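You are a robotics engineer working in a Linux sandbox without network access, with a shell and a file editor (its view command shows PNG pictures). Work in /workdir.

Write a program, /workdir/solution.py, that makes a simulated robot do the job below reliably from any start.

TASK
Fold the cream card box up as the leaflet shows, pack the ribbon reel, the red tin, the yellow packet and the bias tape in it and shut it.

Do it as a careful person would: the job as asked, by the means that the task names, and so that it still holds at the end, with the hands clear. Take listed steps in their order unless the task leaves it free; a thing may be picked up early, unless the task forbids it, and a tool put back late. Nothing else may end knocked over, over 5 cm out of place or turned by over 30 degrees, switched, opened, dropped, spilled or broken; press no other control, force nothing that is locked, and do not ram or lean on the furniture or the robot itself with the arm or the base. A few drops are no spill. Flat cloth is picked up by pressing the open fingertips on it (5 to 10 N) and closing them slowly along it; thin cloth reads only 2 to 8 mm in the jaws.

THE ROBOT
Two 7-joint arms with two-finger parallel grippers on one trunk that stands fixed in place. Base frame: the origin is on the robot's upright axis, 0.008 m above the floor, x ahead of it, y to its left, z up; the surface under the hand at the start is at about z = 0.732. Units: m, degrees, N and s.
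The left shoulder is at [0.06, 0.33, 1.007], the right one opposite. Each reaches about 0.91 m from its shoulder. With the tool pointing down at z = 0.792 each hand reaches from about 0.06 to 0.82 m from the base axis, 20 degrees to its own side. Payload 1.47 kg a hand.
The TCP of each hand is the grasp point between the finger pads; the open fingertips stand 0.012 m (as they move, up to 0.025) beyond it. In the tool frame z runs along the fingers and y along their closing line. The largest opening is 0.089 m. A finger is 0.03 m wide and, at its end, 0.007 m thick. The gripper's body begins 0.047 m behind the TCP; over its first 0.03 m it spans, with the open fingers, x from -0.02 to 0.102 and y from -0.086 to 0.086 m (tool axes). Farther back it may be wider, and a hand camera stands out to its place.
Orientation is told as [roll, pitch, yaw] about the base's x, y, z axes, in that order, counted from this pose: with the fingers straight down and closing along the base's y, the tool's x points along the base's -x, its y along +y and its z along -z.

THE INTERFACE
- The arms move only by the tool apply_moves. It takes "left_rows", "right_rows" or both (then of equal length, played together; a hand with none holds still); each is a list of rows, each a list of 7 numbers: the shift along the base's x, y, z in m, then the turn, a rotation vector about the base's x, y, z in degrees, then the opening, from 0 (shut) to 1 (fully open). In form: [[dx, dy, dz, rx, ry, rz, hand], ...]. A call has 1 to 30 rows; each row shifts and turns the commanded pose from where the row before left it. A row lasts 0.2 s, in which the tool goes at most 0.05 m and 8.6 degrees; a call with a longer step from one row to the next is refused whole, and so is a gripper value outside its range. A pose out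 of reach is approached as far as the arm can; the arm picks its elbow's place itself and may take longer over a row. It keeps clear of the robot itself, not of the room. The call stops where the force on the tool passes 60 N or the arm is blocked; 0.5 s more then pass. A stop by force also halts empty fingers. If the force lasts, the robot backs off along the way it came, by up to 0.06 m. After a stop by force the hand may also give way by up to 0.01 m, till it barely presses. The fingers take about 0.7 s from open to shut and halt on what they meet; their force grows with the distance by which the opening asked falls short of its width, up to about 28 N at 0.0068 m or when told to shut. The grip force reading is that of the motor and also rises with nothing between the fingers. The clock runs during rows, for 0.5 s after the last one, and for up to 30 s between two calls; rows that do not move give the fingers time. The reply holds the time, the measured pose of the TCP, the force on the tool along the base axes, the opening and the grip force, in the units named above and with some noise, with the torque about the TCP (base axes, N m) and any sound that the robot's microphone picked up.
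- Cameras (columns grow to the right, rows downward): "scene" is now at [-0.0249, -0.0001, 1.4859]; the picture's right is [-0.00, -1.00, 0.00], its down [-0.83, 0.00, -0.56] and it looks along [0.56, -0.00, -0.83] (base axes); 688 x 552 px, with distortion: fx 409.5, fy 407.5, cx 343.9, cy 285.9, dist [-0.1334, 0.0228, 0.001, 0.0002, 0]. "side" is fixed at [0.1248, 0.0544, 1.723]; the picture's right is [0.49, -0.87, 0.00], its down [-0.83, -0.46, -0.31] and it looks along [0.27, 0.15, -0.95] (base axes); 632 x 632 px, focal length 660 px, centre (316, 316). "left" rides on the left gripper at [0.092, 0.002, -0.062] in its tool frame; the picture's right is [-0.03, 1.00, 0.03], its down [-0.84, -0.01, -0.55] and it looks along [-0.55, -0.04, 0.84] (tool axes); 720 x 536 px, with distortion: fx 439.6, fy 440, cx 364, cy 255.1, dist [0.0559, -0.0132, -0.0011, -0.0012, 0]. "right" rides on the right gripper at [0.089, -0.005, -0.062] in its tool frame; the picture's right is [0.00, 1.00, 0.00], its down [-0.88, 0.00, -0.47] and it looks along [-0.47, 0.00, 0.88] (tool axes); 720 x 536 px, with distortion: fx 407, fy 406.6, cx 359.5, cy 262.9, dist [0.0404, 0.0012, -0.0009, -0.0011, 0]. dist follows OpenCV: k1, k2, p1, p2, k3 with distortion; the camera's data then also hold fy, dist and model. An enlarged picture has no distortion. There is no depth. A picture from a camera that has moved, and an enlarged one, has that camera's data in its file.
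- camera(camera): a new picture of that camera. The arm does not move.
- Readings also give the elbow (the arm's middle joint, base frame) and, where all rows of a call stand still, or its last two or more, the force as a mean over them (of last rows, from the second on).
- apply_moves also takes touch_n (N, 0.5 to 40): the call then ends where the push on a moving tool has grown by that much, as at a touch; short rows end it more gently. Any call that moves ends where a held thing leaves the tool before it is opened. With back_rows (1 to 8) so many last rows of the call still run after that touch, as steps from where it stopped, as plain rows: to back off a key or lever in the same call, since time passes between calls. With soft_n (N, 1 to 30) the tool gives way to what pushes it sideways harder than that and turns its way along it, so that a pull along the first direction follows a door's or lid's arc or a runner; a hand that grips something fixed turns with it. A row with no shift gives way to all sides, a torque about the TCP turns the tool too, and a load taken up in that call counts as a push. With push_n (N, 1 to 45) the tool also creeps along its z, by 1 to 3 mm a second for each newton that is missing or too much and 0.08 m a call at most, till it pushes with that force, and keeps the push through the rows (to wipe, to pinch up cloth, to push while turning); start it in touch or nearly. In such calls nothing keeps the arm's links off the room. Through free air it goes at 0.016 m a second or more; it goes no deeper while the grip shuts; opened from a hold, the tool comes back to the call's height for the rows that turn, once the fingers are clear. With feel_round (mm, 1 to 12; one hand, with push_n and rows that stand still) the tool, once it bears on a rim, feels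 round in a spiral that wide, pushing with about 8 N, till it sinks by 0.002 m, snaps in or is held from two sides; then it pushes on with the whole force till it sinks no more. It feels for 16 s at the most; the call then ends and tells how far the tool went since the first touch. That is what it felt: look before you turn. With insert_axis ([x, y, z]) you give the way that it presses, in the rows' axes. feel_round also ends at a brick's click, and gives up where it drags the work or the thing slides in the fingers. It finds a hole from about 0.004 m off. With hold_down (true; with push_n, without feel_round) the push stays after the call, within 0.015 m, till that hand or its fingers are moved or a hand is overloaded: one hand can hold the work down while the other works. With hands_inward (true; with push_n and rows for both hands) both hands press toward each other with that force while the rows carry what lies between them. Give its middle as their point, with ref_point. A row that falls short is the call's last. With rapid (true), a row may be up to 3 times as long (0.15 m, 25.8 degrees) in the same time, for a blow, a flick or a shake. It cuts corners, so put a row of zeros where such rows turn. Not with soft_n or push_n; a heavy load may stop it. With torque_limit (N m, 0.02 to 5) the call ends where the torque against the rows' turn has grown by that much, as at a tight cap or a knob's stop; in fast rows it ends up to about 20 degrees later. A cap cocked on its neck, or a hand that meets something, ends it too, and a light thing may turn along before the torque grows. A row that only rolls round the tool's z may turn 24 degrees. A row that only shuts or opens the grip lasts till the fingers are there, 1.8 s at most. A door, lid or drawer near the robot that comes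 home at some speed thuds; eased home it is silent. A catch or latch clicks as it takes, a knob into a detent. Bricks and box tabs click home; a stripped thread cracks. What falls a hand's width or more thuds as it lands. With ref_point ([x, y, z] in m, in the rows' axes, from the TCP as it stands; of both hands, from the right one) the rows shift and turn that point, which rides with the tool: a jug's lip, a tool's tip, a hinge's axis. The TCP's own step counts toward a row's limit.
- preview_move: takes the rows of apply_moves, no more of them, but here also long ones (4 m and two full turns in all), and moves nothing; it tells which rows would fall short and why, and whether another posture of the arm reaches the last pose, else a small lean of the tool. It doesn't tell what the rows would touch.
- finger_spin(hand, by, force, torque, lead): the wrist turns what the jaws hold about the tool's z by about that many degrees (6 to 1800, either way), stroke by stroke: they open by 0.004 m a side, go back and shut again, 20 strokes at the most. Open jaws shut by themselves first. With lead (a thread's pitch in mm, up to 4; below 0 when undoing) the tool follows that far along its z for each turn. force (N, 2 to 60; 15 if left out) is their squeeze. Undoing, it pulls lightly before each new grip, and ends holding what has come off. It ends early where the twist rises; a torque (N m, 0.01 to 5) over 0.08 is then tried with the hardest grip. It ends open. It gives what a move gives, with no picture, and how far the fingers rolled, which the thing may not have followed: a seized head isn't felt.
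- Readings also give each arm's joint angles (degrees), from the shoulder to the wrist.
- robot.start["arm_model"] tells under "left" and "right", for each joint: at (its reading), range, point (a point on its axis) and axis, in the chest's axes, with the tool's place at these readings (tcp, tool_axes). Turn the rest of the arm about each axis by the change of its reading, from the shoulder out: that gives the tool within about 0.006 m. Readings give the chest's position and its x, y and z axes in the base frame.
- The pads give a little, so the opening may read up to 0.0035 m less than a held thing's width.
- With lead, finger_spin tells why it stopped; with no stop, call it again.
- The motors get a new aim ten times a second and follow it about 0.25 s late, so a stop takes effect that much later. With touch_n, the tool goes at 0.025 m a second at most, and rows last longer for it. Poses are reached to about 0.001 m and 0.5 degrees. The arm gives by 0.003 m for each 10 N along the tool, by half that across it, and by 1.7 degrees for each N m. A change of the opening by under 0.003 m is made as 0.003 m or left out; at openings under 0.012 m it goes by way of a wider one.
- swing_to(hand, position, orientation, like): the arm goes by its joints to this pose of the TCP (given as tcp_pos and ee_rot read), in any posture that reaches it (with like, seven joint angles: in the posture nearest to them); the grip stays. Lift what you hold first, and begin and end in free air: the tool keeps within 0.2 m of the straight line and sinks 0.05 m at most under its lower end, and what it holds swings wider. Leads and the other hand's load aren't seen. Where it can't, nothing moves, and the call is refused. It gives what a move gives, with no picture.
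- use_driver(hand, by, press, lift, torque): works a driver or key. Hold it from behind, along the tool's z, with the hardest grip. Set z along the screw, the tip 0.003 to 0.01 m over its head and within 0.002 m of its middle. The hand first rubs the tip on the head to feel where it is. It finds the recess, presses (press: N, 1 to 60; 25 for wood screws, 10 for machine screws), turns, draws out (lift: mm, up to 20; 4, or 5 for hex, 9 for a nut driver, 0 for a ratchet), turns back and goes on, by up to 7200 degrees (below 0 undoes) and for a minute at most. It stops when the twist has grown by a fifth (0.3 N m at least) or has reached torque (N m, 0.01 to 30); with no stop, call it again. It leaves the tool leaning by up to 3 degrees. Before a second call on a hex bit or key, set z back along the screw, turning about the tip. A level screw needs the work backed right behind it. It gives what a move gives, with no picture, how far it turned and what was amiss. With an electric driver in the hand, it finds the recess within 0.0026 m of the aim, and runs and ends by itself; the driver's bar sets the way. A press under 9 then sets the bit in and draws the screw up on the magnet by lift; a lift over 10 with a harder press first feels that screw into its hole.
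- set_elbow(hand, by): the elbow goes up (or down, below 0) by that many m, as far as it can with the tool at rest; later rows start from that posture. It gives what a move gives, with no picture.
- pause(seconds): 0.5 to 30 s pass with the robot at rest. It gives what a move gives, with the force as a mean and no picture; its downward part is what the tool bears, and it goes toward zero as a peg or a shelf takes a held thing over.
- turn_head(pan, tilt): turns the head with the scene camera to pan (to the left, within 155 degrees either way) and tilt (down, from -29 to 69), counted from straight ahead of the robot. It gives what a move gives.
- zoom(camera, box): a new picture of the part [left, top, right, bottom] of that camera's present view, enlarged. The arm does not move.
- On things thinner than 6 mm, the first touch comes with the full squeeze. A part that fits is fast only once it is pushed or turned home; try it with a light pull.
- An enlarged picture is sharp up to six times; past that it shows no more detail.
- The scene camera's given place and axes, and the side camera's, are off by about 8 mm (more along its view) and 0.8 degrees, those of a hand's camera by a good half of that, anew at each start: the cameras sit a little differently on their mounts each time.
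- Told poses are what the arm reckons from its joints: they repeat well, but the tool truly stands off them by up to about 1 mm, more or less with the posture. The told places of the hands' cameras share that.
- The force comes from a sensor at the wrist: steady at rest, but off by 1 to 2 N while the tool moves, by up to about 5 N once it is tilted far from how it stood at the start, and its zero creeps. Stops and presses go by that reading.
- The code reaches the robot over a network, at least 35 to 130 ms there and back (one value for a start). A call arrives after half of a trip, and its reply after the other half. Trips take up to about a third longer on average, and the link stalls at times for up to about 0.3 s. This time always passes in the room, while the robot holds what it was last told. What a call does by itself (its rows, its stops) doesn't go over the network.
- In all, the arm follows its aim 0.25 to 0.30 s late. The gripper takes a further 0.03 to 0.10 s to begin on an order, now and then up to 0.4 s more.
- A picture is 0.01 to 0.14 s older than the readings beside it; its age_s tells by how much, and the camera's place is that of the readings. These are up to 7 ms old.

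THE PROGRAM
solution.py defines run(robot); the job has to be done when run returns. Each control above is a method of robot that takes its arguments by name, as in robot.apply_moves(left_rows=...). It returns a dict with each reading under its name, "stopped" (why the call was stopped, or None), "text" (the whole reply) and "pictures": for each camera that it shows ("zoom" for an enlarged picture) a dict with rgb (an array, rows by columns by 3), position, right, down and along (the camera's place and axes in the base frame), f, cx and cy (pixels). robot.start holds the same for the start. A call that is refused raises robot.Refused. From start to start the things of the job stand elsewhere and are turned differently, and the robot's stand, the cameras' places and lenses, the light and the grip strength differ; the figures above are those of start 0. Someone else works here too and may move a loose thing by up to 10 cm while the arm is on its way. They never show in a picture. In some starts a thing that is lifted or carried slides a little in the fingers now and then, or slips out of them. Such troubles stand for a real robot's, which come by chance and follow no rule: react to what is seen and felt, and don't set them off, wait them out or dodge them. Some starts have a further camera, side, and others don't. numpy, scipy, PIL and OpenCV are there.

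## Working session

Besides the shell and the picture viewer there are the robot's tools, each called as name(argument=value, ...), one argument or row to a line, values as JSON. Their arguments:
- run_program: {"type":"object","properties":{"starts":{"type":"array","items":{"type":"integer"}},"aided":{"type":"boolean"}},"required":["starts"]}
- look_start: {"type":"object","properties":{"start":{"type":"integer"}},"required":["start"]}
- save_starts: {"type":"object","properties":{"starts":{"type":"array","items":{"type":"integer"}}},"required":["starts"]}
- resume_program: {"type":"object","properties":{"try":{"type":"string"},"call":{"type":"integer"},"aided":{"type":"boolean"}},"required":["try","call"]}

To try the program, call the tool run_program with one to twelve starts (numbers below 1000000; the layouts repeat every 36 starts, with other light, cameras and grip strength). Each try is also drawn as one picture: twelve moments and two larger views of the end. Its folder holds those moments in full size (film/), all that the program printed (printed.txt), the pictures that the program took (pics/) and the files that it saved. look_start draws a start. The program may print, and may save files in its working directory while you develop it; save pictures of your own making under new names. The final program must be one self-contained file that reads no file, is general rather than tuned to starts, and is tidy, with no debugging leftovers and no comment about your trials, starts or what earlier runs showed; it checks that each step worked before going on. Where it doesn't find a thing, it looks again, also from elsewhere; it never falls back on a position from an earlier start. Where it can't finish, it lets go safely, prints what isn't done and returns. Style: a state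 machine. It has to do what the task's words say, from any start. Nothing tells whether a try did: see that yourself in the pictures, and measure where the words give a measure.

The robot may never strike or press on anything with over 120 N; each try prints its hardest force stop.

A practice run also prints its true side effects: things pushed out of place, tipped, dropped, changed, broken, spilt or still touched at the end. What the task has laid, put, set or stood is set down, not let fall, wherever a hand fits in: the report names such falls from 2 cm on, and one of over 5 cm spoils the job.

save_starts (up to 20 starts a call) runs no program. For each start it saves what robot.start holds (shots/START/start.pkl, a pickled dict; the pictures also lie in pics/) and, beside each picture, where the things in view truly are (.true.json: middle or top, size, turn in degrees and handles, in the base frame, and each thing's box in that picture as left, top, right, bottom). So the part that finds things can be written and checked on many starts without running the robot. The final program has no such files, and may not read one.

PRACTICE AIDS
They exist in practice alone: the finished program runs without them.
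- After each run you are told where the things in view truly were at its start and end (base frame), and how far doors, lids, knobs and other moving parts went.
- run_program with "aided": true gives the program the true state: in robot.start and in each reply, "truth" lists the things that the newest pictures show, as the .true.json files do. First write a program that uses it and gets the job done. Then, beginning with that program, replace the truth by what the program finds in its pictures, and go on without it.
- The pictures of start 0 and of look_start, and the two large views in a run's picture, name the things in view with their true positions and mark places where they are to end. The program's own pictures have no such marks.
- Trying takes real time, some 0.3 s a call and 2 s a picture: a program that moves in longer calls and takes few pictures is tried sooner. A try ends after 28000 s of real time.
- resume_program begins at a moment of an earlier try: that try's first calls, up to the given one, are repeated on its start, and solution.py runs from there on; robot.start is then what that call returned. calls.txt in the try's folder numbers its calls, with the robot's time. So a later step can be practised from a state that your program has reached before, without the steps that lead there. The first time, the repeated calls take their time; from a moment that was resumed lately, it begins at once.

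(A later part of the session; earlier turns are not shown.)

```bash
cd /workdir && cmp solution.py bak/final_v8.py && echo same && wc solution.py && python3 -c "import solution" && grep -n "HALO\|SQUEEZE" solution.py
```

```text
same
 1770  9740 83600 solution.py
156:HALO = {PACKET: 1.2}
1042:SQUEEZE = 4
1588:        width = max(self.widths.get(sides, 0), grasp.width - HALO.get(name, 0))
1600:            self.arms.move(RIGHT, [low._replace(opening=width + slack) for slack in (2, 2, 2, -SQUEEZE)], settle=3)
```

```bash
cd /workdir && diff bak/final_v7.py bak/final_v8.py
```

```text
155a156
> HALO = {PACKET: 1.2}
563c564
<         self.clicks = 0
---
>         self.clicks = self.cracks = 0
574a576
>         self.cracks += str(reply.get("heard")).count("crack")
1039a1042
> SQUEEZE = 4
1072c1075
<         self.seats = {}
---
>         self.seats, self.widths = {}, {}
1114a1118,1119
>         if self.arms.cracks:
>             print("A crack was heard: something may be damaged.")
1579a1585
>         """Take an item; a soft one keeps a slight dent, so no grip goes deeper than the one before."""
1581c1587,1589
<         self.take(name, grasp, grasp.width - 4, grasp.width - 15)
---
>         sides = name, grasp.width > self.bench.items[name].width
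>         width = max(self.widths.get(sides, 0), grasp.width - HALO.get(name, 0))
>         self.widths[sides] = self.take(name, grasp, width, grasp.width - 11)
1584,1585c1592,1593
<     def take(self, name, grasp, widest, narrowest):
<         """Come down round an item and shut the fingers step by step till they hold it."""
---
>     def take(self, name, grasp, width, narrowest):
>         """Come down round an item and shut the fingers step by step till they hold it; give its width."""
1590,1592c1598,1600
<         # Packets would crush in a hard grip, and the jaws make small steps only from wider open.
<         for opening in np.arange(widest, narrowest, -1.5):
<             self.arms.move(RIGHT, [low._replace(opening=opening + slack) for slack in (4, 4, 4, 0)], settle=3)
---
>         # A deep squeeze crushes a packet, and so does a faint one: jaws that stall just short drive on hard.
>         while width > narrowest:
>             self.arms.move(RIGHT, [low._replace(opening=width + slack) for slack in (2, 2, 2, -SQUEEZE)], settle=3)
1596c1604,1605
<                 return
---
>                 return width
>             width = min(self.arms.pose(RIGHT).opening, width - 1.5)
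1664c1673
<         self.take(name, grasp, opening - 6, 12)
---
>         self.take(name, grasp, opening - 2, 16)
```

run_program(
  starts=[1156,1157,1158,1159,1160,1161,1162,1163,1164,1165,1166,1167],
)

```text
start 1156: the program ran to its end; ended at 755 s after 346 calls; force stops 0; side effects: none; picture: runs/179_start1156/film.png
truly, at the start (base frame, m): cream card box middle [0.502, -0.019, 0.733], turned 2.0 degrees; ribbon reel middle [0.605, -0.275, 0.741], turned -10.0 degrees; cream card box inside top [0.502, -0.017, 0.734], turned 2.0 degrees; red tin middle [0.314, -0.262, 0.741], turned 177.0 degrees; yellow packet middle [0.453, -0.263, 0.739], turned -9.0 degrees; bias tape middle [0.384, -0.227, 0.74], turned -83.0 degrees; cream card box back wall middle [0.499, 0.089, 0.733], turned to -0.0 degrees (shut 90.0, open 0.0); cream card box left side middle [0.389, -0.022, 0.733], turned to -0.0 degrees (shut 90.0, open 0.0); cream card box left back ear middle [0.386, 0.085, 0.733], turned to 0.0 degrees (shut 90.0, open 0.0); cream card box front wall middle [0.505, -0.127, 0.733], turned to -0.0 degrees (shut 90.0, open 0.0); cream card box right side middle [0.615, -0.016, 0.733], turned to -0.0 degrees (shut 90.0, open 0.0); cream card box right back ear middle [0.612, 0.092, 0.733], turned to 0.0 degrees (shut 90.0, open 0.0); cream card box left front ear middle [0.392, -0.13, 0.733], turned to -0.0 degrees (shut 90.0, open 0.0); cream card box lid middle [0.496, 0.192, 0.733], turned to 0.0 degrees (shut 90.0, open 0.0); cream card box wall top middle [0.506, -0.157, 0.733], turned to -0.0 degrees (shut 90.0, open 0.0); cream card box left lid wing middle [0.393, 0.193, 0.733], turned to 0.0 degrees (shut 90.0, open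 0.0)
truly, at the end (base frame, m): cream card box middle [0.483, -0.019, 0.733], turned 5.0 degrees; ribbon reel middle [0.513, 0.015, 0.744], turned -5.0 degrees; cream card box inside top [0.483, -0.017, 0.734], turned 5.0 degrees; red tin middle [0.444, 0.015, 0.744], turned 167.0 degrees; yellow packet middle [0.522, -0.049, 0.742], turned -85.0 degrees; bias tape middle [0.445, -0.049, 0.743], turned -85.0 degrees
truly, parts that move: cream card box back wall turns from 90 (shut) to 0 (open) degrees: -0 at the start, -0.1 to 90.6 on the way, 87 at the end; cream card box left side turns from 90 (shut) to 0 (open) degrees: -0 at the start, -0 to 148 on the way, 89.6 at the end; cream card box left back ear turns from 90 (shut) to 0 (open) degrees: 0 at the start, -32.7 to 170.7 on the way, 89.4 at the end; cream card box front wall turns from 90 (shut) to 0 (open) degrees: -0 at the start, -0 to 90.6 on the way, 89.5 at the end; cream card box right side turns from 90 (shut) to 0 (open) degrees: -0 at the start, -0 to 150 on the way, 90.1 at the end; cream card box right back ear turns from 90 (shut) to 0 (open) degrees: 0 at the start, -40.9 to 172 on the way, 89.5 at the end; cream card box left front ear turns from 90 (shut) to 0 (open) degrees: -0 at the start, -32.7 to 172 on the way, 89.6 at the end; cream card box lid turns from 90 (shut) to 0 (open) degrees: 0 at the start, 0 to 93.4 on the way, 93.4 at the end
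The box is folded, packed and shut.

start 1157: the program ran to its end; ended at 789 s after 385 calls; force stops 0; side effects: none; picture: runs/179_start1157/film.png
truly, at the start (base frame, m): cream card box middle [0.464, 0.263, 0.748], turned -12.0 degrees; ribbon reel middle [0.316, -0.016, 0.757], turned 151.0 degrees; cream card box inside top [0.464, 0.265, 0.75], turned -12.0 degrees; red tin middle [0.324, -0.182, 0.755], turned 160.0 degrees; yellow packet middle [0.595, -0.064, 0.755], turned -143.0 degrees; bias tape middle [0.481, -0.071, 0.756], turned 122.0 degrees; cream card box front wall middle [0.441, 0.157, 0.748], turned to -0.0 degrees (shut 90.0, open 0.0); cream card box right side middle [0.574, 0.239, 0.748], turned to -0.0 degrees (shut 90.0, open 0.0); cream card box back wall middle [0.487, 0.369, 0.748], turned to -0.0 degrees (shut 90.0, open 0.0); cream card box left side middle [0.353, 0.287, 0.748], turned to -0.0 degrees (shut 90.0, open 0.0); cream card box wall top middle [0.435, 0.128, 0.748], turned to -0.0 degrees (shut 90.0, open 0.0); cream card box right front ear middle [0.552, 0.134, 0.748], turned to -0.0 degrees (shut 90.0, open 0.0); cream card box right back ear middle [0.597, 0.344, 0.748], turned to 0.0 degrees (shut 90.0, open 0.0); cream card box left front ear middle [0.331, 0.182, 0.748], turned to -0.0 degrees (shut 90.0, open 0.0); cream card box inner wall middle [0.428, 0.099, 0.748], turned to -0.0 degrees (shut 90.0, open 0.0); cream card box left back ear middle [0.376, 0.392, 0.748], turned to 0.0 degrees (shut 90.0, open 0.0)
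truly, at the end (base frame, m): cream card box middle [0.452, 0.035, 0.748], turned 5.0 degrees; ribbon reel middle [0.479, 0.068, 0.76], turned 81.0 degrees; cream card box inside top [0.452, 0.037, 0.75], turned 5.0 degrees; red tin middle [0.414, 0.07, 0.758], turned 135.0 degrees; yellow packet middle [0.493, 0.006, 0.758], turned -85.0 degrees; bias tape middle [0.415, 0.004, 0.759], turned 95.0 degrees; cream card box left back ear middle [0.388, 0.108, 0.775], turned to 89.5 degrees (shut 90.0, open 0.0)
truly, parts that move: cream card box front wall turns from 90 (shut) to 0 (open) degrees: -0 at the start, -0 to 90.6 on the way, 89.6 at the end; cream card box right side turns from 90 (shut) to 0 (open) degrees: -0 at the start, -0 to 146.9 on the way, 89.8 at the end; cream card box back wall turns from 90 (shut) to 0 (open) degrees: -0 at the start, -0.1 to 90.5 on the way, 87.1 at the end; cream card box left side turns from 90 (shut) to 0 (open) degrees: -0 at the start, -0 to 148 on the way, 89.8 at the end; cream card box wall top turns from 90 (shut) to 0 (open) degrees: -0 at the start, -0 to 82.6 on the way, 79.9 at the end; cream card box right front ear turns from 90 (shut) to 0 (open) degrees: -0 at the start, -27.9 to 172 on the way, 89.6 at the end; cream card box right back ear turns from 90 (shut) to 0 (open) degrees: 0 at the start, -27.9 to 171.1 on the way, 90.1 at the end; cream card box left front ear turns from 90 (shut) to 0 (open) degrees: -0 at the start, -33 to 171.7 on the way, 89.6 at the end
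The box is folded, packed and shut.

start 1158: the program ran to its end; ended at 762 s after 368 calls; force stops 0; side effects: none; picture: runs/179_start1158/film.png
truly, at the start (base frame, m): cream card box middle [0.394, 0.188, 0.741], turned -4.0 degrees; ribbon reel middle [0.331, -0.076, 0.75], turned -47.0 degrees; cream card box inside top [0.394, 0.19, 0.742], turned -4.0 degrees; red tin middle [0.33, -0.177, 0.748], turned 158.0 degrees; yellow packet middle [0.458, -0.093, 0.748], turned 175.0 degrees; bias tape middle [0.451, -0.176, 0.748], turned 94.0 degrees; cream card box right side middle [0.507, 0.18, 0.741], turned to -0.0 degrees (shut 90.0, open 0.0); cream card box front wall middle [0.387, 0.08, 0.741], turned to -0.0 degrees (shut 90.0, open 0.0); leaflet middle [0.674, 0.13, 0.872], turned -92.0 degrees; cream card box right front ear middle [0.499, 0.073, 0.741], turned to -0.0 degrees (shut 90.0, open 0.0); cream card box wall top middle [0.385, 0.05, 0.741], turned to -0.0 degrees (shut 90.0, open 0.0); cream card box inner wall middle [0.383, 0.021, 0.741], turned to -0.0 degrees (shut 90.0, open 0.0); cream card box back wall middle [0.401, 0.296, 0.741], turned to -0.0 degrees (shut 90.0, open 0.0); cream card box right back ear middle [0.514, 0.288, 0.741], turned to 0.0 degrees (shut 90.0, open 0.0); cream card box left side middle [0.281, 0.196, 0.741], turned to -0.0 degrees (shut 90.0, open 0.0); cream card box left front ear middle [0.274, 0.088, 0.741], turned to -0.0 degrees (shut 90.0, open 0.0)
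truly, at the end (base frame, m): cream card box middle [0.418, 0.042, 0.741], turned 1.0 degrees; ribbon reel middle [0.449, 0.075, 0.753], turned -92.0 degrees; cream card box inside top [0.418, 0.044, 0.742], turned 1.0 degrees; red tin middle [0.382, 0.08, 0.751], turned 129.0 degrees; yellow packet middle [0.456, 0.012, 0.751], turned 91.0 degrees; bias tape middle [0.379, 0.016, 0.751], turned 91.0 degrees; cream card box left back ear middle [0.359, 0.12, 0.768], turned to 89.5 degrees (shut 90.0, open 0.0); cream card box back wall middle [0.417, 0.125, 0.767], turned to 87.7 degrees (shut 90.0, open 0.0)
truly, parts that move: cream card box right side turns from 90 (shut) to 0 (open) degrees: -0 at the start, -0 to 148.1 on the way, 89.3 at the end; cream card box front wall turns from 90 (shut) to 0 (open) degrees: -0 at the start, -0 to 90.9 on the way, 89.5 at the end; cream card box right front ear turns from 90 (shut) to 0 (open) degrees: -0 at the start, -33.2 to 171.9 on the way, 89.6 at the end; cream card box wall top turns from 90 (shut) to 0 (open) degrees: -0 at the start, -0 to 87.1 on the way, 84.8 at the end; cream card box inner wall turns from 90 (shut) to 0 (open) degrees: -0 at the start, -0 to 119.7 on the way, 94.4 at the end; cream card box back wall turns from 90 (shut) to 0 (open) degrees: -0 at the start, -0.1 to 90.5 on the way, 87.7 at the end; cream card box right back ear turns from 90 (shut) to 0 (open) degrees: 0 at the start, -33.1 to 172 on the way, 89.4 at the end; cream card box left side turns from 90 (shut) to 0 (open) degrees: -0 at the start, -0 to 146.8 on the way, 89.4 at the end
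The box is folded, packed and shut.

start 1159: the program ran to its end; ended at 728 s after 352 calls; force stops 0; side effects: none; picture: runs/179_start1159/film.png
truly, at the start (base frame, m): cream card box middle [0.411, 0.047, 0.746], turned -9.0 degrees; ribbon reel middle [0.554, -0.153, 0.754], turned 48.0 degrees; cream card box inside top [0.411, 0.049, 0.748], turned -9.0 degrees; red tin middle [0.506, -0.214, 0.753], turned 31.0 degrees; yellow packet middle [0.315, -0.202, 0.753], turned 135.0 degrees; bias tape middle [0.406, -0.251, 0.753], turned 6.0 degrees; cream card box left side middle [0.299, 0.065, 0.746], turned to -0.0 degrees (shut 90.0, open 0.0); cream card box front wall middle [0.393, -0.06, 0.746], turned to -0.0 degrees (shut 90.0, open 0.0); cream card box back wall middle [0.428, 0.154, 0.746], turned to -0.0 degrees (shut 90.0, open 0.0); cream card box wall top middle [0.389, -0.089, 0.746], turned to -0.0 degrees (shut 90.0, open 0.0); cream card box right side middle [0.522, 0.029, 0.746], turned to -0.0 degrees (shut 90.0, open 0.0); cream card box left front ear middle [0.282, -0.041, 0.746], turned to -0.0 degrees (shut 90.0, open 0.0); cream card box left back ear middle [0.316, 0.172, 0.746], turned to 0.0 degrees (shut 90.0, open 0.0); cream card box inner wall middle [0.384, -0.118, 0.746], turned to -0.0 degrees (shut 90.0, open 0.0); cream card box right front ear middle [0.505, -0.077, 0.746], turned to -0.0 degrees (shut 90.0, open 0.0); cream card box right back ear middle [0.539, 0.135, 0.746], turned to 0.0 degrees (shut 90.0, open 0.0)
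truly, at the end (base frame, m): cream card box middle [0.412, 0.053, 0.746], turned 0.0 degrees; ribbon reel middle [0.444, 0.086, 0.757], turned 33.0 degrees; cream card box inside top [0.412, 0.055, 0.748], turned 0.0 degrees; red tin middle [0.379, 0.092, 0.756], turned 15.0 degrees; yellow packet middle [0.449, 0.022, 0.756], turned 90.0 degrees; bias tape middle [0.378, 0.03, 0.756], turned -90.0 degrees; cream card box left back ear middle [0.355, 0.132, 0.773], turned to 89.5 degrees (shut 90.0, open 0.0); cream card box back wall middle [0.412, 0.136, 0.773], turned to 87.7 degrees (shut 90.0, open 0.0)
truly, parts that move: cream card box left side turns from 90 (shut) to 0 (open) degrees: -0 at the start, -0.1 to 149.7 on the way, 89.4 at the end; cream card box front wall turns from 90 (shut) to 0 (open) degrees: -0 at the start, -0 to 90.5 on the way, 89.5 at the end; cream card box back wall turns from 90 (shut) to 0 (open) degrees: -0 at the start, -0.2 to 90.8 on the way, 87.7 at the end; cream card box wall top turns from 90 (shut) to 0 (open) degrees: -0 at the start, -0 to 87.7 on the way, 86.9 at the end; cream card box right side turns from 90 (shut) to 0 (open) degrees: -0 at the start, -0 to 149.9 on the way, 89.4 at the end; cream card box left front ear turns from 90 (shut) to 0 (open) degrees: -0 at the start, -40.4 to 171.8 on the way, 89.6 at the end; cream card box left back ear turns from 90 (shut) to 0 (open) degrees: 0 at the start, -40.4 to 172 on the way, 89.5 at the end; cream card box inner wall turns from 90 (shut) to 0 (open) degrees: -0 at the start, -0 to 120.4 on the way, 92.3 at the end
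Setback in packing the items: the move was stopped: stopped in row 7 (right hand): the held thing left the tool; the commanded pose is now the measured one.
The box is folded, packed and shut.

start 1160: the program ran to its end; ended at 722 s after 338 calls; force stops 0; side effects: none; picture: runs/179_start1160/film.png
truly, at the start (base frame, m): cream card box middle [0.396, 0.174, 0.74], turned 20.0 degrees; ribbon reel middle [0.407, -0.15, 0.749], turned -112.0 degrees; cream card box inside top [0.395, 0.176, 0.742], turned 20.0 degrees; red tin middle [0.336, -0.099, 0.748], turned -46.0 degrees; yellow packet middle [0.502, -0.064, 0.747], turned 27.0 degrees; bias tape middle [0.26, -0.172, 0.747], turned -15.0 degrees; cream card box right side middle [0.502, 0.213, 0.74], turned to -0.0 degrees (shut 90.0, open 0.0); cream card box front wall middle [0.433, 0.072, 0.74], turned to -0.0 degrees (shut 90.0, open 0.0); cream card box right front ear middle [0.539, 0.111, 0.74], turned to -0.0 degrees (shut 90.0, open 0.0); cream card box wall top middle [0.443, 0.044, 0.74], turned to -0.0 degrees (shut 90.0, open 0.0); cream card box inner wall middle [0.453, 0.016, 0.74], turned to -0.0 degrees (shut 90.0, open 0.0); cream card box back wall middle [0.359, 0.276, 0.74], turned to -0.0 degrees (shut 90.0, open 0.0); cream card box left side middle [0.289, 0.136, 0.74], turned to -0.0 degrees (shut 90.0, open 0.0); cream card box right back ear middle [0.465, 0.314, 0.74], turned to 0.0 degrees (shut 90.0, open 0.0); cream card box left front ear middle [0.326, 0.035, 0.74], turned to -0.0 degrees (shut 90.0, open 0.0); cream card box left back ear middle [0.253, 0.237, 0.74], turned to 0.0 degrees (shut 90.0, open 0.0)
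truly, at the end (base frame, m): cream card box middle [0.382, 0.058, 0.74], turned -10.0 degrees; ribbon reel middle [0.419, 0.084, 0.752], turned -151.0 degrees; cream card box inside top [0.383, 0.06, 0.742], turned -10.0 degrees; red tin middle [0.354, 0.1, 0.751], turned -100.0 degrees; yellow packet middle [0.415, 0.021, 0.75], turned -100.0 degrees; bias tape middle [0.34, 0.04, 0.75], turned -99.0 degrees; cream card box left back ear middle [0.34, 0.145, 0.766], turned to 89.5 degrees (shut 90.0, open 0.0); cream card box back wall middle [0.396, 0.139, 0.767], turned to 87.7 degrees (shut 90.0, open 0.0)
truly, parts that move: cream card box right side turns from 90 (shut) to 0 (open) degrees: -0 at the start, -0 to 152.1 on the way, 90.9 at the end; cream card box front wall turns from 90 (shut) to 0 (open) degrees: -0 at the start, -0 to 90.7 on the way, 89.5 at the end; cream card box right front ear turns from 90 (shut) to 0 (open) degrees: -0 at the start, -49.1 to 172 on the way, 89.6 at the end; cream card box wall top turns from 90 (shut) to 0 (open) degrees: -0 at the start, -0 to 84.9 on the way, 83 at the end; cream card box inner wall turns from 90 (shut) to 0 (open) degrees: -0 at the start, -0 to 133.1 on the way, 96.1 at the end; cream card box back wall turns from 90 (shut) to 0 (open) degrees: -0 at the start, -0.1 to 90.5 on the way, 87.7 at the end; cream card box left side turns from 90 (shut) to 0 (open) degrees: -0 at the start, -0 to 151 on the way, 90.8 at the end; cream card box right back ear turns from 90 (shut) to 0 (open) degrees: 0 at the start, -49.1 to 172 on the way, 89.5 at the end
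The box is folded, packed and shut.

start 1161: the program ran to its end; ended at 687 s after 319 calls; force stops 0; side effects: none; picture: runs/179_start1161/film.png
truly, at the start (base frame, m): cream card box middle [0.403, 0.151, 0.738], turned 9.0 degrees; ribbon reel middle [0.43, -0.174, 0.747], turned -75.0 degrees; cream card box inside top [0.403, 0.153, 0.74], turned 9.0 degrees; red tin middle [0.583, -0.06, 0.747], turned -113.0 degrees; yellow packet middle [0.489, -0.13, 0.746], turned -64.0 degrees; bias tape middle [0.669, -0.028, 0.746], turned 67.0 degrees; cream card box back wall middle [0.387, 0.258, 0.738], turned to -0.0 degrees (shut 90.0, open 0.0); cream card box right side middle [0.515, 0.168, 0.738], turned to -0.0 degrees (shut 90.0, open 0.0); cream card box right back ear middle [0.499, 0.275, 0.738], turned to 0.0 degrees (shut 90.0, open 0.0); cream card box left side middle [0.291, 0.134, 0.738], turned to -0.0 degrees (shut 90.0, open 0.0); cream card box left back ear middle [0.275, 0.241, 0.738], turned to 0.0 degrees (shut 90.0, open 0.0); cream card box front wall middle [0.419, 0.044, 0.738], turned to -0.0 degrees (shut 90.0, open 0.0); cream card box lid middle [0.371, 0.36, 0.738], turned to 0.0 degrees (shut 90.0, open 0.0); cream card box right front ear middle [0.531, 0.062, 0.738], turned to -0.0 degrees (shut 90.0, open 0.0); cream card box wall top middle [0.424, 0.015, 0.738], turned to -0.0 degrees (shut 90.0, open 0.0); cream card box right lid wing middle [0.472, 0.379, 0.738], turned to 0.0 degrees (shut 90.0, open 0.0)
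truly, at the end (base frame, m): cream card box middle [0.429, 0.039, 0.738], turned 5.0 degrees; ribbon reel middle [0.458, 0.074, 0.75], turned -145.0 degrees; cream card box inside top [0.429, 0.041, 0.74], turned 5.0 degrees; red tin middle [0.393, 0.075, 0.75], turned -138.0 degrees; yellow packet middle [0.47, 0.012, 0.749], turned -85.0 degrees; bias tape middle [0.395, 0.013, 0.749], turned 95.0 degrees; cream card box left back ear middle [0.365, 0.113, 0.765], turned to 89.5 degrees (shut 90.0, open 0.0)
truly, parts that move: cream card box back wall turns from 90 (shut) to 0 (open) degrees: -0 at the start, -0.1 to 90.8 on the way, 86.9 at the end; cream card box right side turns from 90 (shut) to 0 (open) degrees: -0 at the start, -0 to 150.5 on the way, 90.4 at the end; cream card box right back ear turns from 90 (shut) to 0 (open) degrees: 0 at the start, -42.7 to 172 on the way, 89.5 at the end; cream card box left side turns from 90 (shut) to 0 (open) degrees: -0 at the start, -0 to 148 on the way, 90.2 at the end; cream card box left back ear turns from 90 (shut) to 0 (open) degrees: 0 at the start, -32.7 to 171.6 on the way, 89.5 at the end; cream card box front wall turns from 90 (shut) to 0 (open) degrees: -0 at the start, -0 to 90.8 on the way, 89.6 at the end; cream card box lid turns from 90 (shut) to 0 (open) degrees: 0 at the start, 0 to 93.1 on the way, 93.1 at the end; cream card box right front ear turns from 90 (shut) to 0 (open) degrees: -0 at the start, -42.8 to 172 on the way, 89.6 at the end
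The box is folded, packed and shut.

start 1162: the program ran to its end; ended at 755 s after 359 calls; force stops 0; side effects: none; picture: runs/179_start1162/film.png
truly, at the start (base frame, m): cream card box middle [0.545, 0.136, 0.747], turned 18.0 degrees; ribbon reel middle [0.525, -0.153, 0.756], turned -79.0 degrees; cream card box inside top [0.545, 0.137, 0.748], turned 18.0 degrees; red tin middle [0.72, -0.007, 0.754], turned 127.0 degrees; yellow packet middle [0.461, -0.083, 0.754], turned 128.0 degrees; bias tape middle [0.592, -0.175, 0.755], turned -145.0 degrees; cream card box left back ear middle [0.404, 0.202, 0.747], turned to 0.0 degrees (shut 90.0, open 0.0); cream card box left lid wing middle [0.381, 0.307, 0.747], turned to 0.0 degrees (shut 90.0, open 0.0); cream card box back wall middle [0.511, 0.238, 0.747], turned to -0.0 degrees (shut 90.0, open 0.0); cream card box left side middle [0.438, 0.1, 0.747], turned to -0.0 degrees (shut 90.0, open 0.0); cream card box lid middle [0.479, 0.336, 0.747], turned to 0.0 degrees (shut 90.0, open 0.0); cream card box right back ear middle [0.619, 0.273, 0.747], turned to 0.0 degrees (shut 90.0, open 0.0); cream card box lid flap middle [0.448, 0.429, 0.747], turned to 0.0 degrees (shut 90.0, open 0.0); cream card box left front ear middle [0.472, -0.002, 0.747], turned to -0.0 degrees (shut 90.0, open 0.0); cream card box right lid wing middle [0.575, 0.372, 0.747], turned to 0.0 degrees (shut 90.0, open 0.0); cream card box inner wall middle [0.598, -0.023, 0.747], turned to -0.0 degrees (shut 90.0, open 0.0)
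truly, at the end (base frame, m): cream card box middle [0.465, 0.019, 0.747], turned 5.0 degrees; ribbon reel middle [0.492, 0.053, 0.759], turned -89.0 degrees; cream card box inside top [0.464, 0.021, 0.748], turned 5.0 degrees; red tin middle [0.426, 0.054, 0.757], turned 118.0 degrees; yellow packet middle [0.503, -0.008, 0.757], turned 95.0 degrees; bias tape middle [0.426, -0.012, 0.758], turned 95.0 degrees
truly, parts that move: cream card box left back ear turns from 90 (shut) to 0 (open) degrees: 0 at the start, -27.9 to 172 on the way, 89.4 at the end; cream card box left lid wing turns from 90 (shut) to 0 (open) degrees: 0 at the start, -0.2 to 154.4 on the way, 91.3 at the end; cream card box back wall turns from 90 (shut) to 0 (open) degrees: -0 at the start, -0.1 to 90.5 on the way, 87.1 at the end; cream card box left side turns from 90 (shut) to 0 (open) degrees: -0 at the start, -0 to 146.6 on the way, 89.8 at the end; cream card box lid turns from 90 (shut) to 0 (open) degrees: 0 at the start, 0 to 93.7 on the way, 93.7 at the end; cream card box right back ear turns from 90 (shut) to 0 (open) degrees: 0 at the start, -33.3 to 172 on the way, 89.5 at the end; cream card box lid flap turns from 90 (shut) to 0 (open) degrees: 0 at the start, 0 to 101.8 on the way, 86.1 at the end; cream card box left front ear turns from 90 (shut) to 0 (open) degrees: -0 at the start, -27.9 to 172 on the way, 89.6 at the end
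The box is folded, packed and shut.

start 1163: the program ran to its end; ended at 733 s after 351 calls; force stops 0; side effects: none; picture: runs/179_start1163/film.png
truly, at the start (base frame, m): cream card box middle [0.48, 0.096, 0.751], turned 33.0 degrees; ribbon reel middle [0.357, -0.079, 0.76], turned -11.0 degrees; cream card box inside top [0.48, 0.098, 0.753], turned 33.0 degrees; red tin middle [0.463, -0.21, 0.759], turned -109.0 degrees; yellow packet middle [0.689, -0.202, 0.759], turned 84.0 degrees; bias tape middle [0.55, -0.136, 0.759], turned -163.0 degrees; cream card box right side middle [0.576, 0.157, 0.751], turned to -0.0 degrees (shut 90.0, open 0.0); cream card box front wall middle [0.539, 0.005, 0.751], turned to -0.0 degrees (shut 90.0, open 0.0); cream card box back wall middle [0.422, 0.187, 0.751], turned to -0.0 degrees (shut 90.0, open 0.0); cream card box right front ear middle [0.634, 0.067, 0.751], turned to -0.0 degrees (shut 90.0, open 0.0); cream card box wall top middle [0.555, -0.02, 0.751], turned to -0.0 degrees (shut 90.0, open 0.0); cream card box left side middle [0.385, 0.035, 0.751], turned to -0.0 degrees (shut 90.0, open 0.0); cream card box right back ear middle [0.518, 0.248, 0.751], turned to 0.0 degrees (shut 90.0, open 0.0); cream card box inner wall middle [0.571, -0.045, 0.751], turned to -0.0 degrees (shut 90.0, open 0.0); cream card box left front ear middle [0.443, -0.055, 0.751], turned to -0.0 degrees (shut 90.0, open 0.0); cream card box left back ear middle [0.327, 0.126, 0.751], turned to 0.0 degrees (shut 90.0, open 0.0)
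truly, at the end (base frame, m): cream card box middle [0.49, 0.03, 0.751], turned 15.0 degrees; ribbon reel middle [0.51, 0.068, 0.763], turned -40.0 degrees; cream card box inside top [0.489, 0.031, 0.753], turned 15.0 degrees; red tin middle [0.445, 0.057, 0.762], turned -108.0 degrees; yellow packet middle [0.534, 0.01, 0.762], turned 106.0 degrees; bias tape middle [0.458, -0.005, 0.762], turned 105.0 degrees
truly, parts that move: cream card box right side turns from 90 (shut) to 0 (open) degrees: -0 at the start, -0 to 148.4 on the way, 89 at the end; cream card box front wall turns from 90 (shut) to 0 (open) degrees: -0 at the start, -0 to 90.6 on the way, 89.5 at the end; cream card box back wall turns from 90 (shut) to 0 (open) degrees: -0 at the start, -0.1 to 90.5 on the way, 87 at the end; cream card box right front ear turns from 90 (shut) to 0 (open) degrees: -0 at the start, -34.4 to 172 on the way, 89.6 at the end; cream card box wall top turns from 90 (shut) to 0 (open) degrees: -0 at the start, -0 to 86.3 on the way, 83.8 at the end; cream card box left side turns from 90 (shut) to 0 (open) degrees: -0 at the start, -0 to 152.3 on the way, 90.8 at the end; cream card box right back ear turns from 90 (shut) to 0 (open) degrees: 0 at the start, -34.3 to 172 on the way, 89.4 at the end; cream card box inner wall turns from 90 (shut) to 0 (open) degrees: -0 at the start, -0 to 122.6 on the way, 95.4 at the end
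The box is folded, packed and shut.

start 1164: the program ran to its end; ended at 696 s after 337 calls; force stops 0; side effects: none; picture: runs/179_start1164/film.png
truly, at the start (base frame, m): cream card box middle [0.416, 0.115, 0.733], turned -1.0 degrees; ribbon reel middle [0.551, -0.164, 0.741], turned -68.0 degrees; cream card box inside top [0.416, 0.117, 0.734], turned -1.0 degrees; red tin middle [0.431, -0.237, 0.74], turned -45.0 degrees; yellow packet middle [0.578, -0.232, 0.74], turned -11.0 degrees; bias tape middle [0.377, -0.128, 0.74], turned 127.0 degrees; cream card box right side middle [0.529, 0.113, 0.733], turned to -0.0 degrees (shut 90.0, open 0.0); cream card box front wall middle [0.414, 0.007, 0.733], turned to -0.0 degrees (shut 90.0, open 0.0); cream card box right front ear middle [0.527, 0.006, 0.733], turned to -0.0 degrees (shut 90.0, open 0.0); cream card box wall top middle [0.413, -0.023, 0.733], turned to -0.0 degrees (shut 90.0, open 0.0); leaflet middle [0.707, 0.089, 0.864], turned -92.0 degrees; cream card box inner wall middle [0.413, -0.052, 0.733], turned to -0.0 degrees (shut 90.0, open 0.0); cream card box back wall middle [0.418, 0.224, 0.733], turned to -0.0 degrees (shut 90.0, open 0.0); cream card box left side middle [0.303, 0.118, 0.733], turned to -0.0 degrees (shut 90.0, open 0.0); cream card box right back ear middle [0.531, 0.221, 0.733], turned to 0.0 degrees (shut 90.0, open 0.0); cream card box left front ear middle [0.301, 0.01, 0.733], turned to -0.0 degrees (shut 90.0, open 0.0)
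truly, at the end (base frame, m): cream card box middle [0.433, 0.046, 0.733], turned 5.0 degrees; ribbon reel middle [0.461, 0.079, 0.744], turned -78.0 degrees; cream card box inside top [0.433, 0.048, 0.734], turned 5.0 degrees; red tin middle [0.395, 0.08, 0.743], turned -57.0 degrees; yellow packet middle [0.473, 0.016, 0.743], turned -85.0 degrees; bias tape middle [0.396, 0.013, 0.743], turned 95.0 degrees; cream card box left back ear middle [0.37, 0.12, 0.759], turned to 89.5 degrees (shut 90.0, open 0.0)
truly, parts that move: cream card box right side turns from 90 (shut) to 0 (open) degrees: -0 at the start, -0 to 148.6 on the way, 90.1 at the end; cream card box front wall turns from 90 (shut) to 0 (open) degrees: -0 at the start, -0 to 90.7 on the way, 89.5 at the end; cream card box right front ear turns from 90 (shut) to 0 (open) degrees: -0 at the start, -35.3 to 171.9 on the way, 89.6 at the end; cream card box wall top turns from 90 (shut) to 0 (open) degrees: -0 at the start, -0 to 84.7 on the way, 81.4 at the end; cream card box inner wall turns from 90 (shut) to 0 (open) degrees: -0 at the start, -0 to 131 on the way, 97.8 at the end; cream card box back wall turns from 90 (shut) to 0 (open) degrees: -0 at the start, -0.1 to 90.5 on the way, 87.1 at the end; cream card box left side turns from 90 (shut) to 0 (open) degrees: -0 at the start, -0 to 149.1 on the way, 90.1 at the end; cream card box right back ear turns from 90 (shut) to 0 (open) degrees: 0 at the start, -35.3 to 172 on the way, 89.5 at the end
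The box is folded, packed and shut.

start 1165: the program ran to its end; ended at 920 s after 455 calls; force stops 0; side effects: none; picture: runs/179_start1165/film.png
truly, at the start (base frame, m): cream card box middle [0.578, 0.169, 0.751], turned 0.0 degrees; ribbon reel middle [0.514, -0.053, 0.759], turned 133.0 degrees; cream card box inside top [0.578, 0.171, 0.752], turned 0.0 degrees; red tin middle [0.542, -0.157, 0.758], turned -121.0 degrees; yellow packet middle [0.651, -0.151, 0.757], turned 148.0 degrees; bias tape middle [0.764, -0.071, 0.758], turned -150.0 degrees; cream card box left side middle [0.465, 0.168, 0.751], turned to -0.0 degrees (shut 90.0, open 0.0); cream card box left back ear middle [0.464, 0.276, 0.751], turned to 0.0 degrees (shut 90.0, open 0.0); cream card box left front ear middle [0.465, 0.061, 0.751], turned to -0.0 degrees (shut 90.0, open 0.0); cream card box back wall middle [0.577, 0.277, 0.751], turned to 0.0 degrees (shut 90.0, open 0.0); cream card box left lid wing middle [0.474, 0.383, 0.751], turned to 0.0 degrees (shut 90.0, open 0.0); cream card box front wall middle [0.578, 0.061, 0.751], turned to -0.0 degrees (shut 90.0, open 0.0); cream card box lid middle [0.577, 0.38, 0.751], turned to 0.0 degrees (shut 90.0, open 0.0); cream card box wall top middle [0.578, 0.031, 0.751], turned to -0.0 degrees (shut 90.0, open 0.0); cream card box inner wall middle [0.579, 0.001, 0.751], turned to 0.0 degrees (shut 90.0, open 0.0); cream card box right side middle [0.691, 0.169, 0.751], turned to -0.0 degrees (shut 90.0, open 0.0)
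truly, at the end (base frame, m): cream card box middle [0.542, -0.048, 0.751], turned -1.0 degrees; ribbon reel middle [0.591, -0.226, 0.759], turned 132.0 degrees; cream card box inside top [0.542, -0.046, 0.752], turned -1.0 degrees; red tin middle [0.504, -0.209, 0.758], turned -121.0 degrees; yellow packet middle [0.69, -0.178, 0.757], turned 104.0 degrees; bias tape middle [0.764, -0.071, 0.758], turned -150.0 degrees; cream card box left lid wing middle [0.462, 0.168, 0.771], turned to 85.1 degrees (shut 90.0, open 0.0); cream card box left back ear middle [0.485, 0.031, 0.778], turned to 91.0 degrees (shut 90.0, open 0.0); cream card box right back ear middle [0.6, 0.029, 0.777], turned to 91.3 degrees (shut 90.0, open 0.0); cream card box back wall middle [0.544, 0.06, 0.751], turned to -0.0 degrees (shut 90.0, open 0.0); cream card box lid middle [0.545, 0.163, 0.751], turned to 0.0 degrees (shut 90.0, open 0.0); cream card box right lid wing middle [0.628, 0.165, 0.771], turned to 89.3 degrees (shut 90.0, open 0.0); cream card box lid flap middle [0.547, 0.262, 0.751], turned to 0.0 degrees (shut 90.0, open 0.0); cream card box left side middle [0.455, -0.046, 0.777], turned to 89.1 degrees (shut 90.0, open 0.0); cream card box right side middle [0.628, -0.049, 0.777], turned to 89.4 degrees (shut 90.0, open 0.0); cream card box wall top middle [0.54, -0.126, 0.804], turned to 86.0 degrees (shut 90.0, open 0.0)
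truly, parts that move: cream card box left side turns from 90 (shut) to 0 (open) degrees: -0 at the start, -0 to 146.9 on the way, 89.1 at the end; cream card box left back ear turns from 90 (shut) to 0 (open) degrees: 0 at the start, -28 to 172 on the way, 91 at the end; cream card box left front ear turns from 90 (shut) to 0 (open) degrees: -0 at the start, -28.1 to 172 on the way, 89.6 at the end; cream card box back wall turns from 90 (shut) to 0 (open) degrees: 0 at the start, -0.2 to 0.4 on the way, -0 at the end; cream card box left lid wing turns from 90 (shut) to 0 (open) degrees: 0 at the start, -0.4 to 143.7 on the way, 85.1 at the end; cream card box front wall turns from 90 (shut) to 0 (open) degrees: -0 at the start, -0.1 to 90.6 on the way, 89.5 at the end; cream card box lid turns from 90 (shut) to 0 (open) degrees: 0 at the start, 0 to 0.2 on the way, 0 at the end; cream card box wall top turns from 90 (shut) to 0 (open) degrees: -0 at the start, -0.3 to 88.8 on the way, 86 at the end
Setback in folding up the lid's wings: the wing sprang back.
Setback in folding up the lid's wings: the panel did not come up.
Setback in folding up the lid's wings: the panel did not come up.
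Setback in folding up the lid's wings: the panel did not come up.
Setback in folding up the lid's wings: the panel did not come up.
Setback in folding up the lid's wings: the panel did not come up.
Setback in folding up the lid's wings: the panel did not come up.
Setback in folding up the lid's wings: the panel did not come up.
Setback in folding up the lid's wings: the panel did not come up.
Setback in folding up the lid's wings: the panel did not come up.
Setback in folding up the lid's wings: the panel did not come up.
Not done: folding up the lid's wings; folding up the lid's flap; folding up the back wall and the lid; packing the items; shutting the lid.

start 1166: the program ran to its end; ended at 861 s after 418 calls; force stops 0; side effects: none; picture: runs/179_start1166/film.png
truly, at the start (base frame, m): cream card box middle [0.379, 0.04, 0.745], turned -4.0 degrees; ribbon reel middle [0.339, -0.177, 0.754], turned -12.0 degrees; cream card box inside top [0.379, 0.042, 0.747], turned -4.0 degrees; red tin middle [0.275, -0.179, 0.752], turned 4.0 degrees; yellow packet middle [0.422, -0.215, 0.752], turned 149.0 degrees; bias tape middle [0.573, 0.026, 0.753], turned 80.0 degrees; cream card box right side middle [0.492, 0.032, 0.745], turned to -0.0 degrees (shut 90.0, open 0.0); cream card box right back ear middle [0.5, 0.139, 0.745], turned to 0.0 degrees (shut 90.0, open 0.0); cream card box back wall middle [0.387, 0.148, 0.745], turned to -0.0 degrees (shut 90.0, open 0.0); cream card box right front ear middle [0.484, -0.075, 0.745], turned to -0.0 degrees (shut 90.0, open 0.0); cream card box front wall middle [0.371, -0.068, 0.745], turned to -0.0 degrees (shut 90.0, open 0.0); cream card box inner wall middle [0.367, -0.127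, 0.745], turned to -0.0 degrees (shut 90.0, open 0.0); cream card box right lid wing middle [0.497, 0.247, 0.745], turned to 0.0 degrees (shut 90.0, open 0.0); leaflet middle [0.734, 0.057, 0.877], turned -98.0 degrees; cream card box lid middle [0.394, 0.251, 0.745], turned to 0.0 degrees (shut 90.0, open 0.0); cream card box left side middle [0.266, 0.048, 0.745], turned to -0.0 degrees (shut 90.0, open 0.0)
truly, at the end (base frame, m): cream card box middle [0.417, 0.0, 0.745], turned 4.0 degrees; ribbon reel middle [0.441, 0.03, 0.757], turned -61.0 degrees; cream card box inside top [0.417, 0.002, 0.747], turned 4.0 degrees; red tin middle [0.383, 0.03, 0.755], turned -102.0 degrees; yellow packet middle [0.454, -0.028, 0.755], turned 95.0 degrees; bias tape middle [0.38, -0.031, 0.756], turned 94.0 degrees
truly, parts that move: cream card box right side turns from 90 (shut) to 0 (open) degrees: -0 at the start, -0 to 150.3 on the way, 90.2 at the end; cream card box right back ear turns from 90 (shut) to 0 (open) degrees: 0 at the start, -41.8 to 172 on the way, 89.5 at the end; cream card box back wall turns from 90 (shut) to 0 (open) degrees: -0 at the start, -0.1 to 90.5 on the way, 87.1 at the end; cream card box right front ear turns from 90 (shut) to 0 (open) degrees: -0 at the start, -41.9 to 172 on the way, 89.6 at the end; cream card box front wall turns from 90 (shut) to 0 (open) degrees: -0 at the start, -0 to 90.6 on the way, 89.5 at the end; cream card box inner wall turns from 90 (shut) to 0 (open) degrees: -0 at the start, -0 to 132.7 on the way, 94.2 at the end; cream card box right lid wing turns from 90 (shut) to 0 (open) degrees: 0 at the start, 0 to 153.4 on the way, 90.8 at the end; cream card box lid turns from 90 (shut) to 0 (open) degrees: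 0 at the start, -0.3 to 93.2 on the way, 93.2 at the end
Setback in packing the items: the move was stopped: stopped in row 20 (right hand): the held thing left the tool; the commanded pose is now the measured one.
Setback in packing the items: the move was stopped: stopped in row 23 (right hand): the held thing left the tool; the commanded pose is now the measured one.
The box is folded, packed and shut.

start 1167: the program ran to its end; ended at 832 s after 393 calls; force stops 0; side effects: none; picture: runs/179_start1167/film.png
truly, at the start (base frame, m): cream card box middle [0.582, 0.198, 0.732], turned -53.0 degrees; ribbon reel middle [0.544, -0.199, 0.74], turned 164.0 degrees; cream card box inside top [0.584, 0.199, 0.733], turned -53.0 degrees; red tin middle [0.499, -0.072, 0.739], turned -31.0 degrees; yellow packet middle [0.357, -0.051, 0.739], turned 69.0 degrees; bias tape middle [0.399, -0.133, 0.739], turned -180.0 degrees; cream card box left front ear middle [0.428, 0.223, 0.732], turned to -0.0 degrees (shut 90.0, open 0.0); cream card box wall top middle [0.472, 0.115, 0.732], turned to -0.0 degrees (shut 90.0, open 0.0); cream card box front wall middle [0.496, 0.133, 0.732], turned to -0.0 degrees (shut 90.0, open 0.0); cream card box inner wall middle [0.449, 0.097, 0.732], turned to -0.0 degrees (shut 90.0, open 0.0); cream card box left side middle [0.514, 0.288, 0.732], turned to -0.0 degrees (shut 90.0, open 0.0); cream card box right front ear middle [0.565, 0.043, 0.732], turned to -0.0 degrees (shut 90.0, open 0.0); cream card box right side middle [0.651, 0.108, 0.732], turned to -0.0 degrees (shut 90.0, open 0.0); cream card box left back ear middle [0.6, 0.353, 0.732], turned to 0.0 degrees (shut 90.0, open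 0.0); cream card box back wall middle [0.669, 0.263, 0.732], turned to -0.0 degrees (shut 90.0, open 0.0); cream card box right back ear middle [0.736, 0.173, 0.732], turned to 0.0 degrees (shut 90.0, open 0.0)
truly, at the end (base frame, m): cream card box middle [0.523, -0.006, 0.732], turned 10.0 degrees; ribbon reel middle [0.547, 0.033, 0.743], turned 160.0 degrees; cream card box inside top [0.523, -0.004, 0.733], turned 10.0 degrees; red tin middle [0.484, 0.029, 0.742], turned -35.0 degrees; yellow packet middle [0.567, -0.031, 0.742], turned 100.0 degrees; bias tape middle [0.491, -0.039, 0.742], turned 101.0 degrees
truly, parts that move: cream card box left front ear turns from 90 (shut) to 0 (open) degrees: -0 at the start, -40.7 to 171.3 on the way, 89.6 at the end; cream card box wall top turns from 90 (shut) to 0 (open) degrees: -0 at the start, -0 to 87.1 on the way, 83.9 at the end; cream card box front wall turns from 90 (shut) to 0 (open) degrees: -0 at the start, -0 to 90.6 on the way, 89.5 at the end; cream card box inner wall turns from 90 (shut) to 0 (open) degrees: -0 at the start, -0.1 to 132.5 on the way, 95.3 at the end; cream card box left side turns from 90 (shut) to 0 (open) degrees: -0 at the start, -0 to 149.9 on the way, 90.2 at the end; cream card box right front ear turns from 90 (shut) to 0 (open) degrees: -0 at the start, -30 to 172 on the way, 89.6 at the end; cream card box right side turns from 90 (shut) to 0 (open) degrees: -0 at the start, -0 to 147.4 on the way, 90.1 at the end; cream card box left back ear turns from 90 (shut) to 0 (open) degrees: 0 at the start, -40.7 to 171.6 on the way, 89.5 at the end
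Setback in laying the blank within reach: the red tin is not in the fingers.
The box is folded, packed and shut.
```

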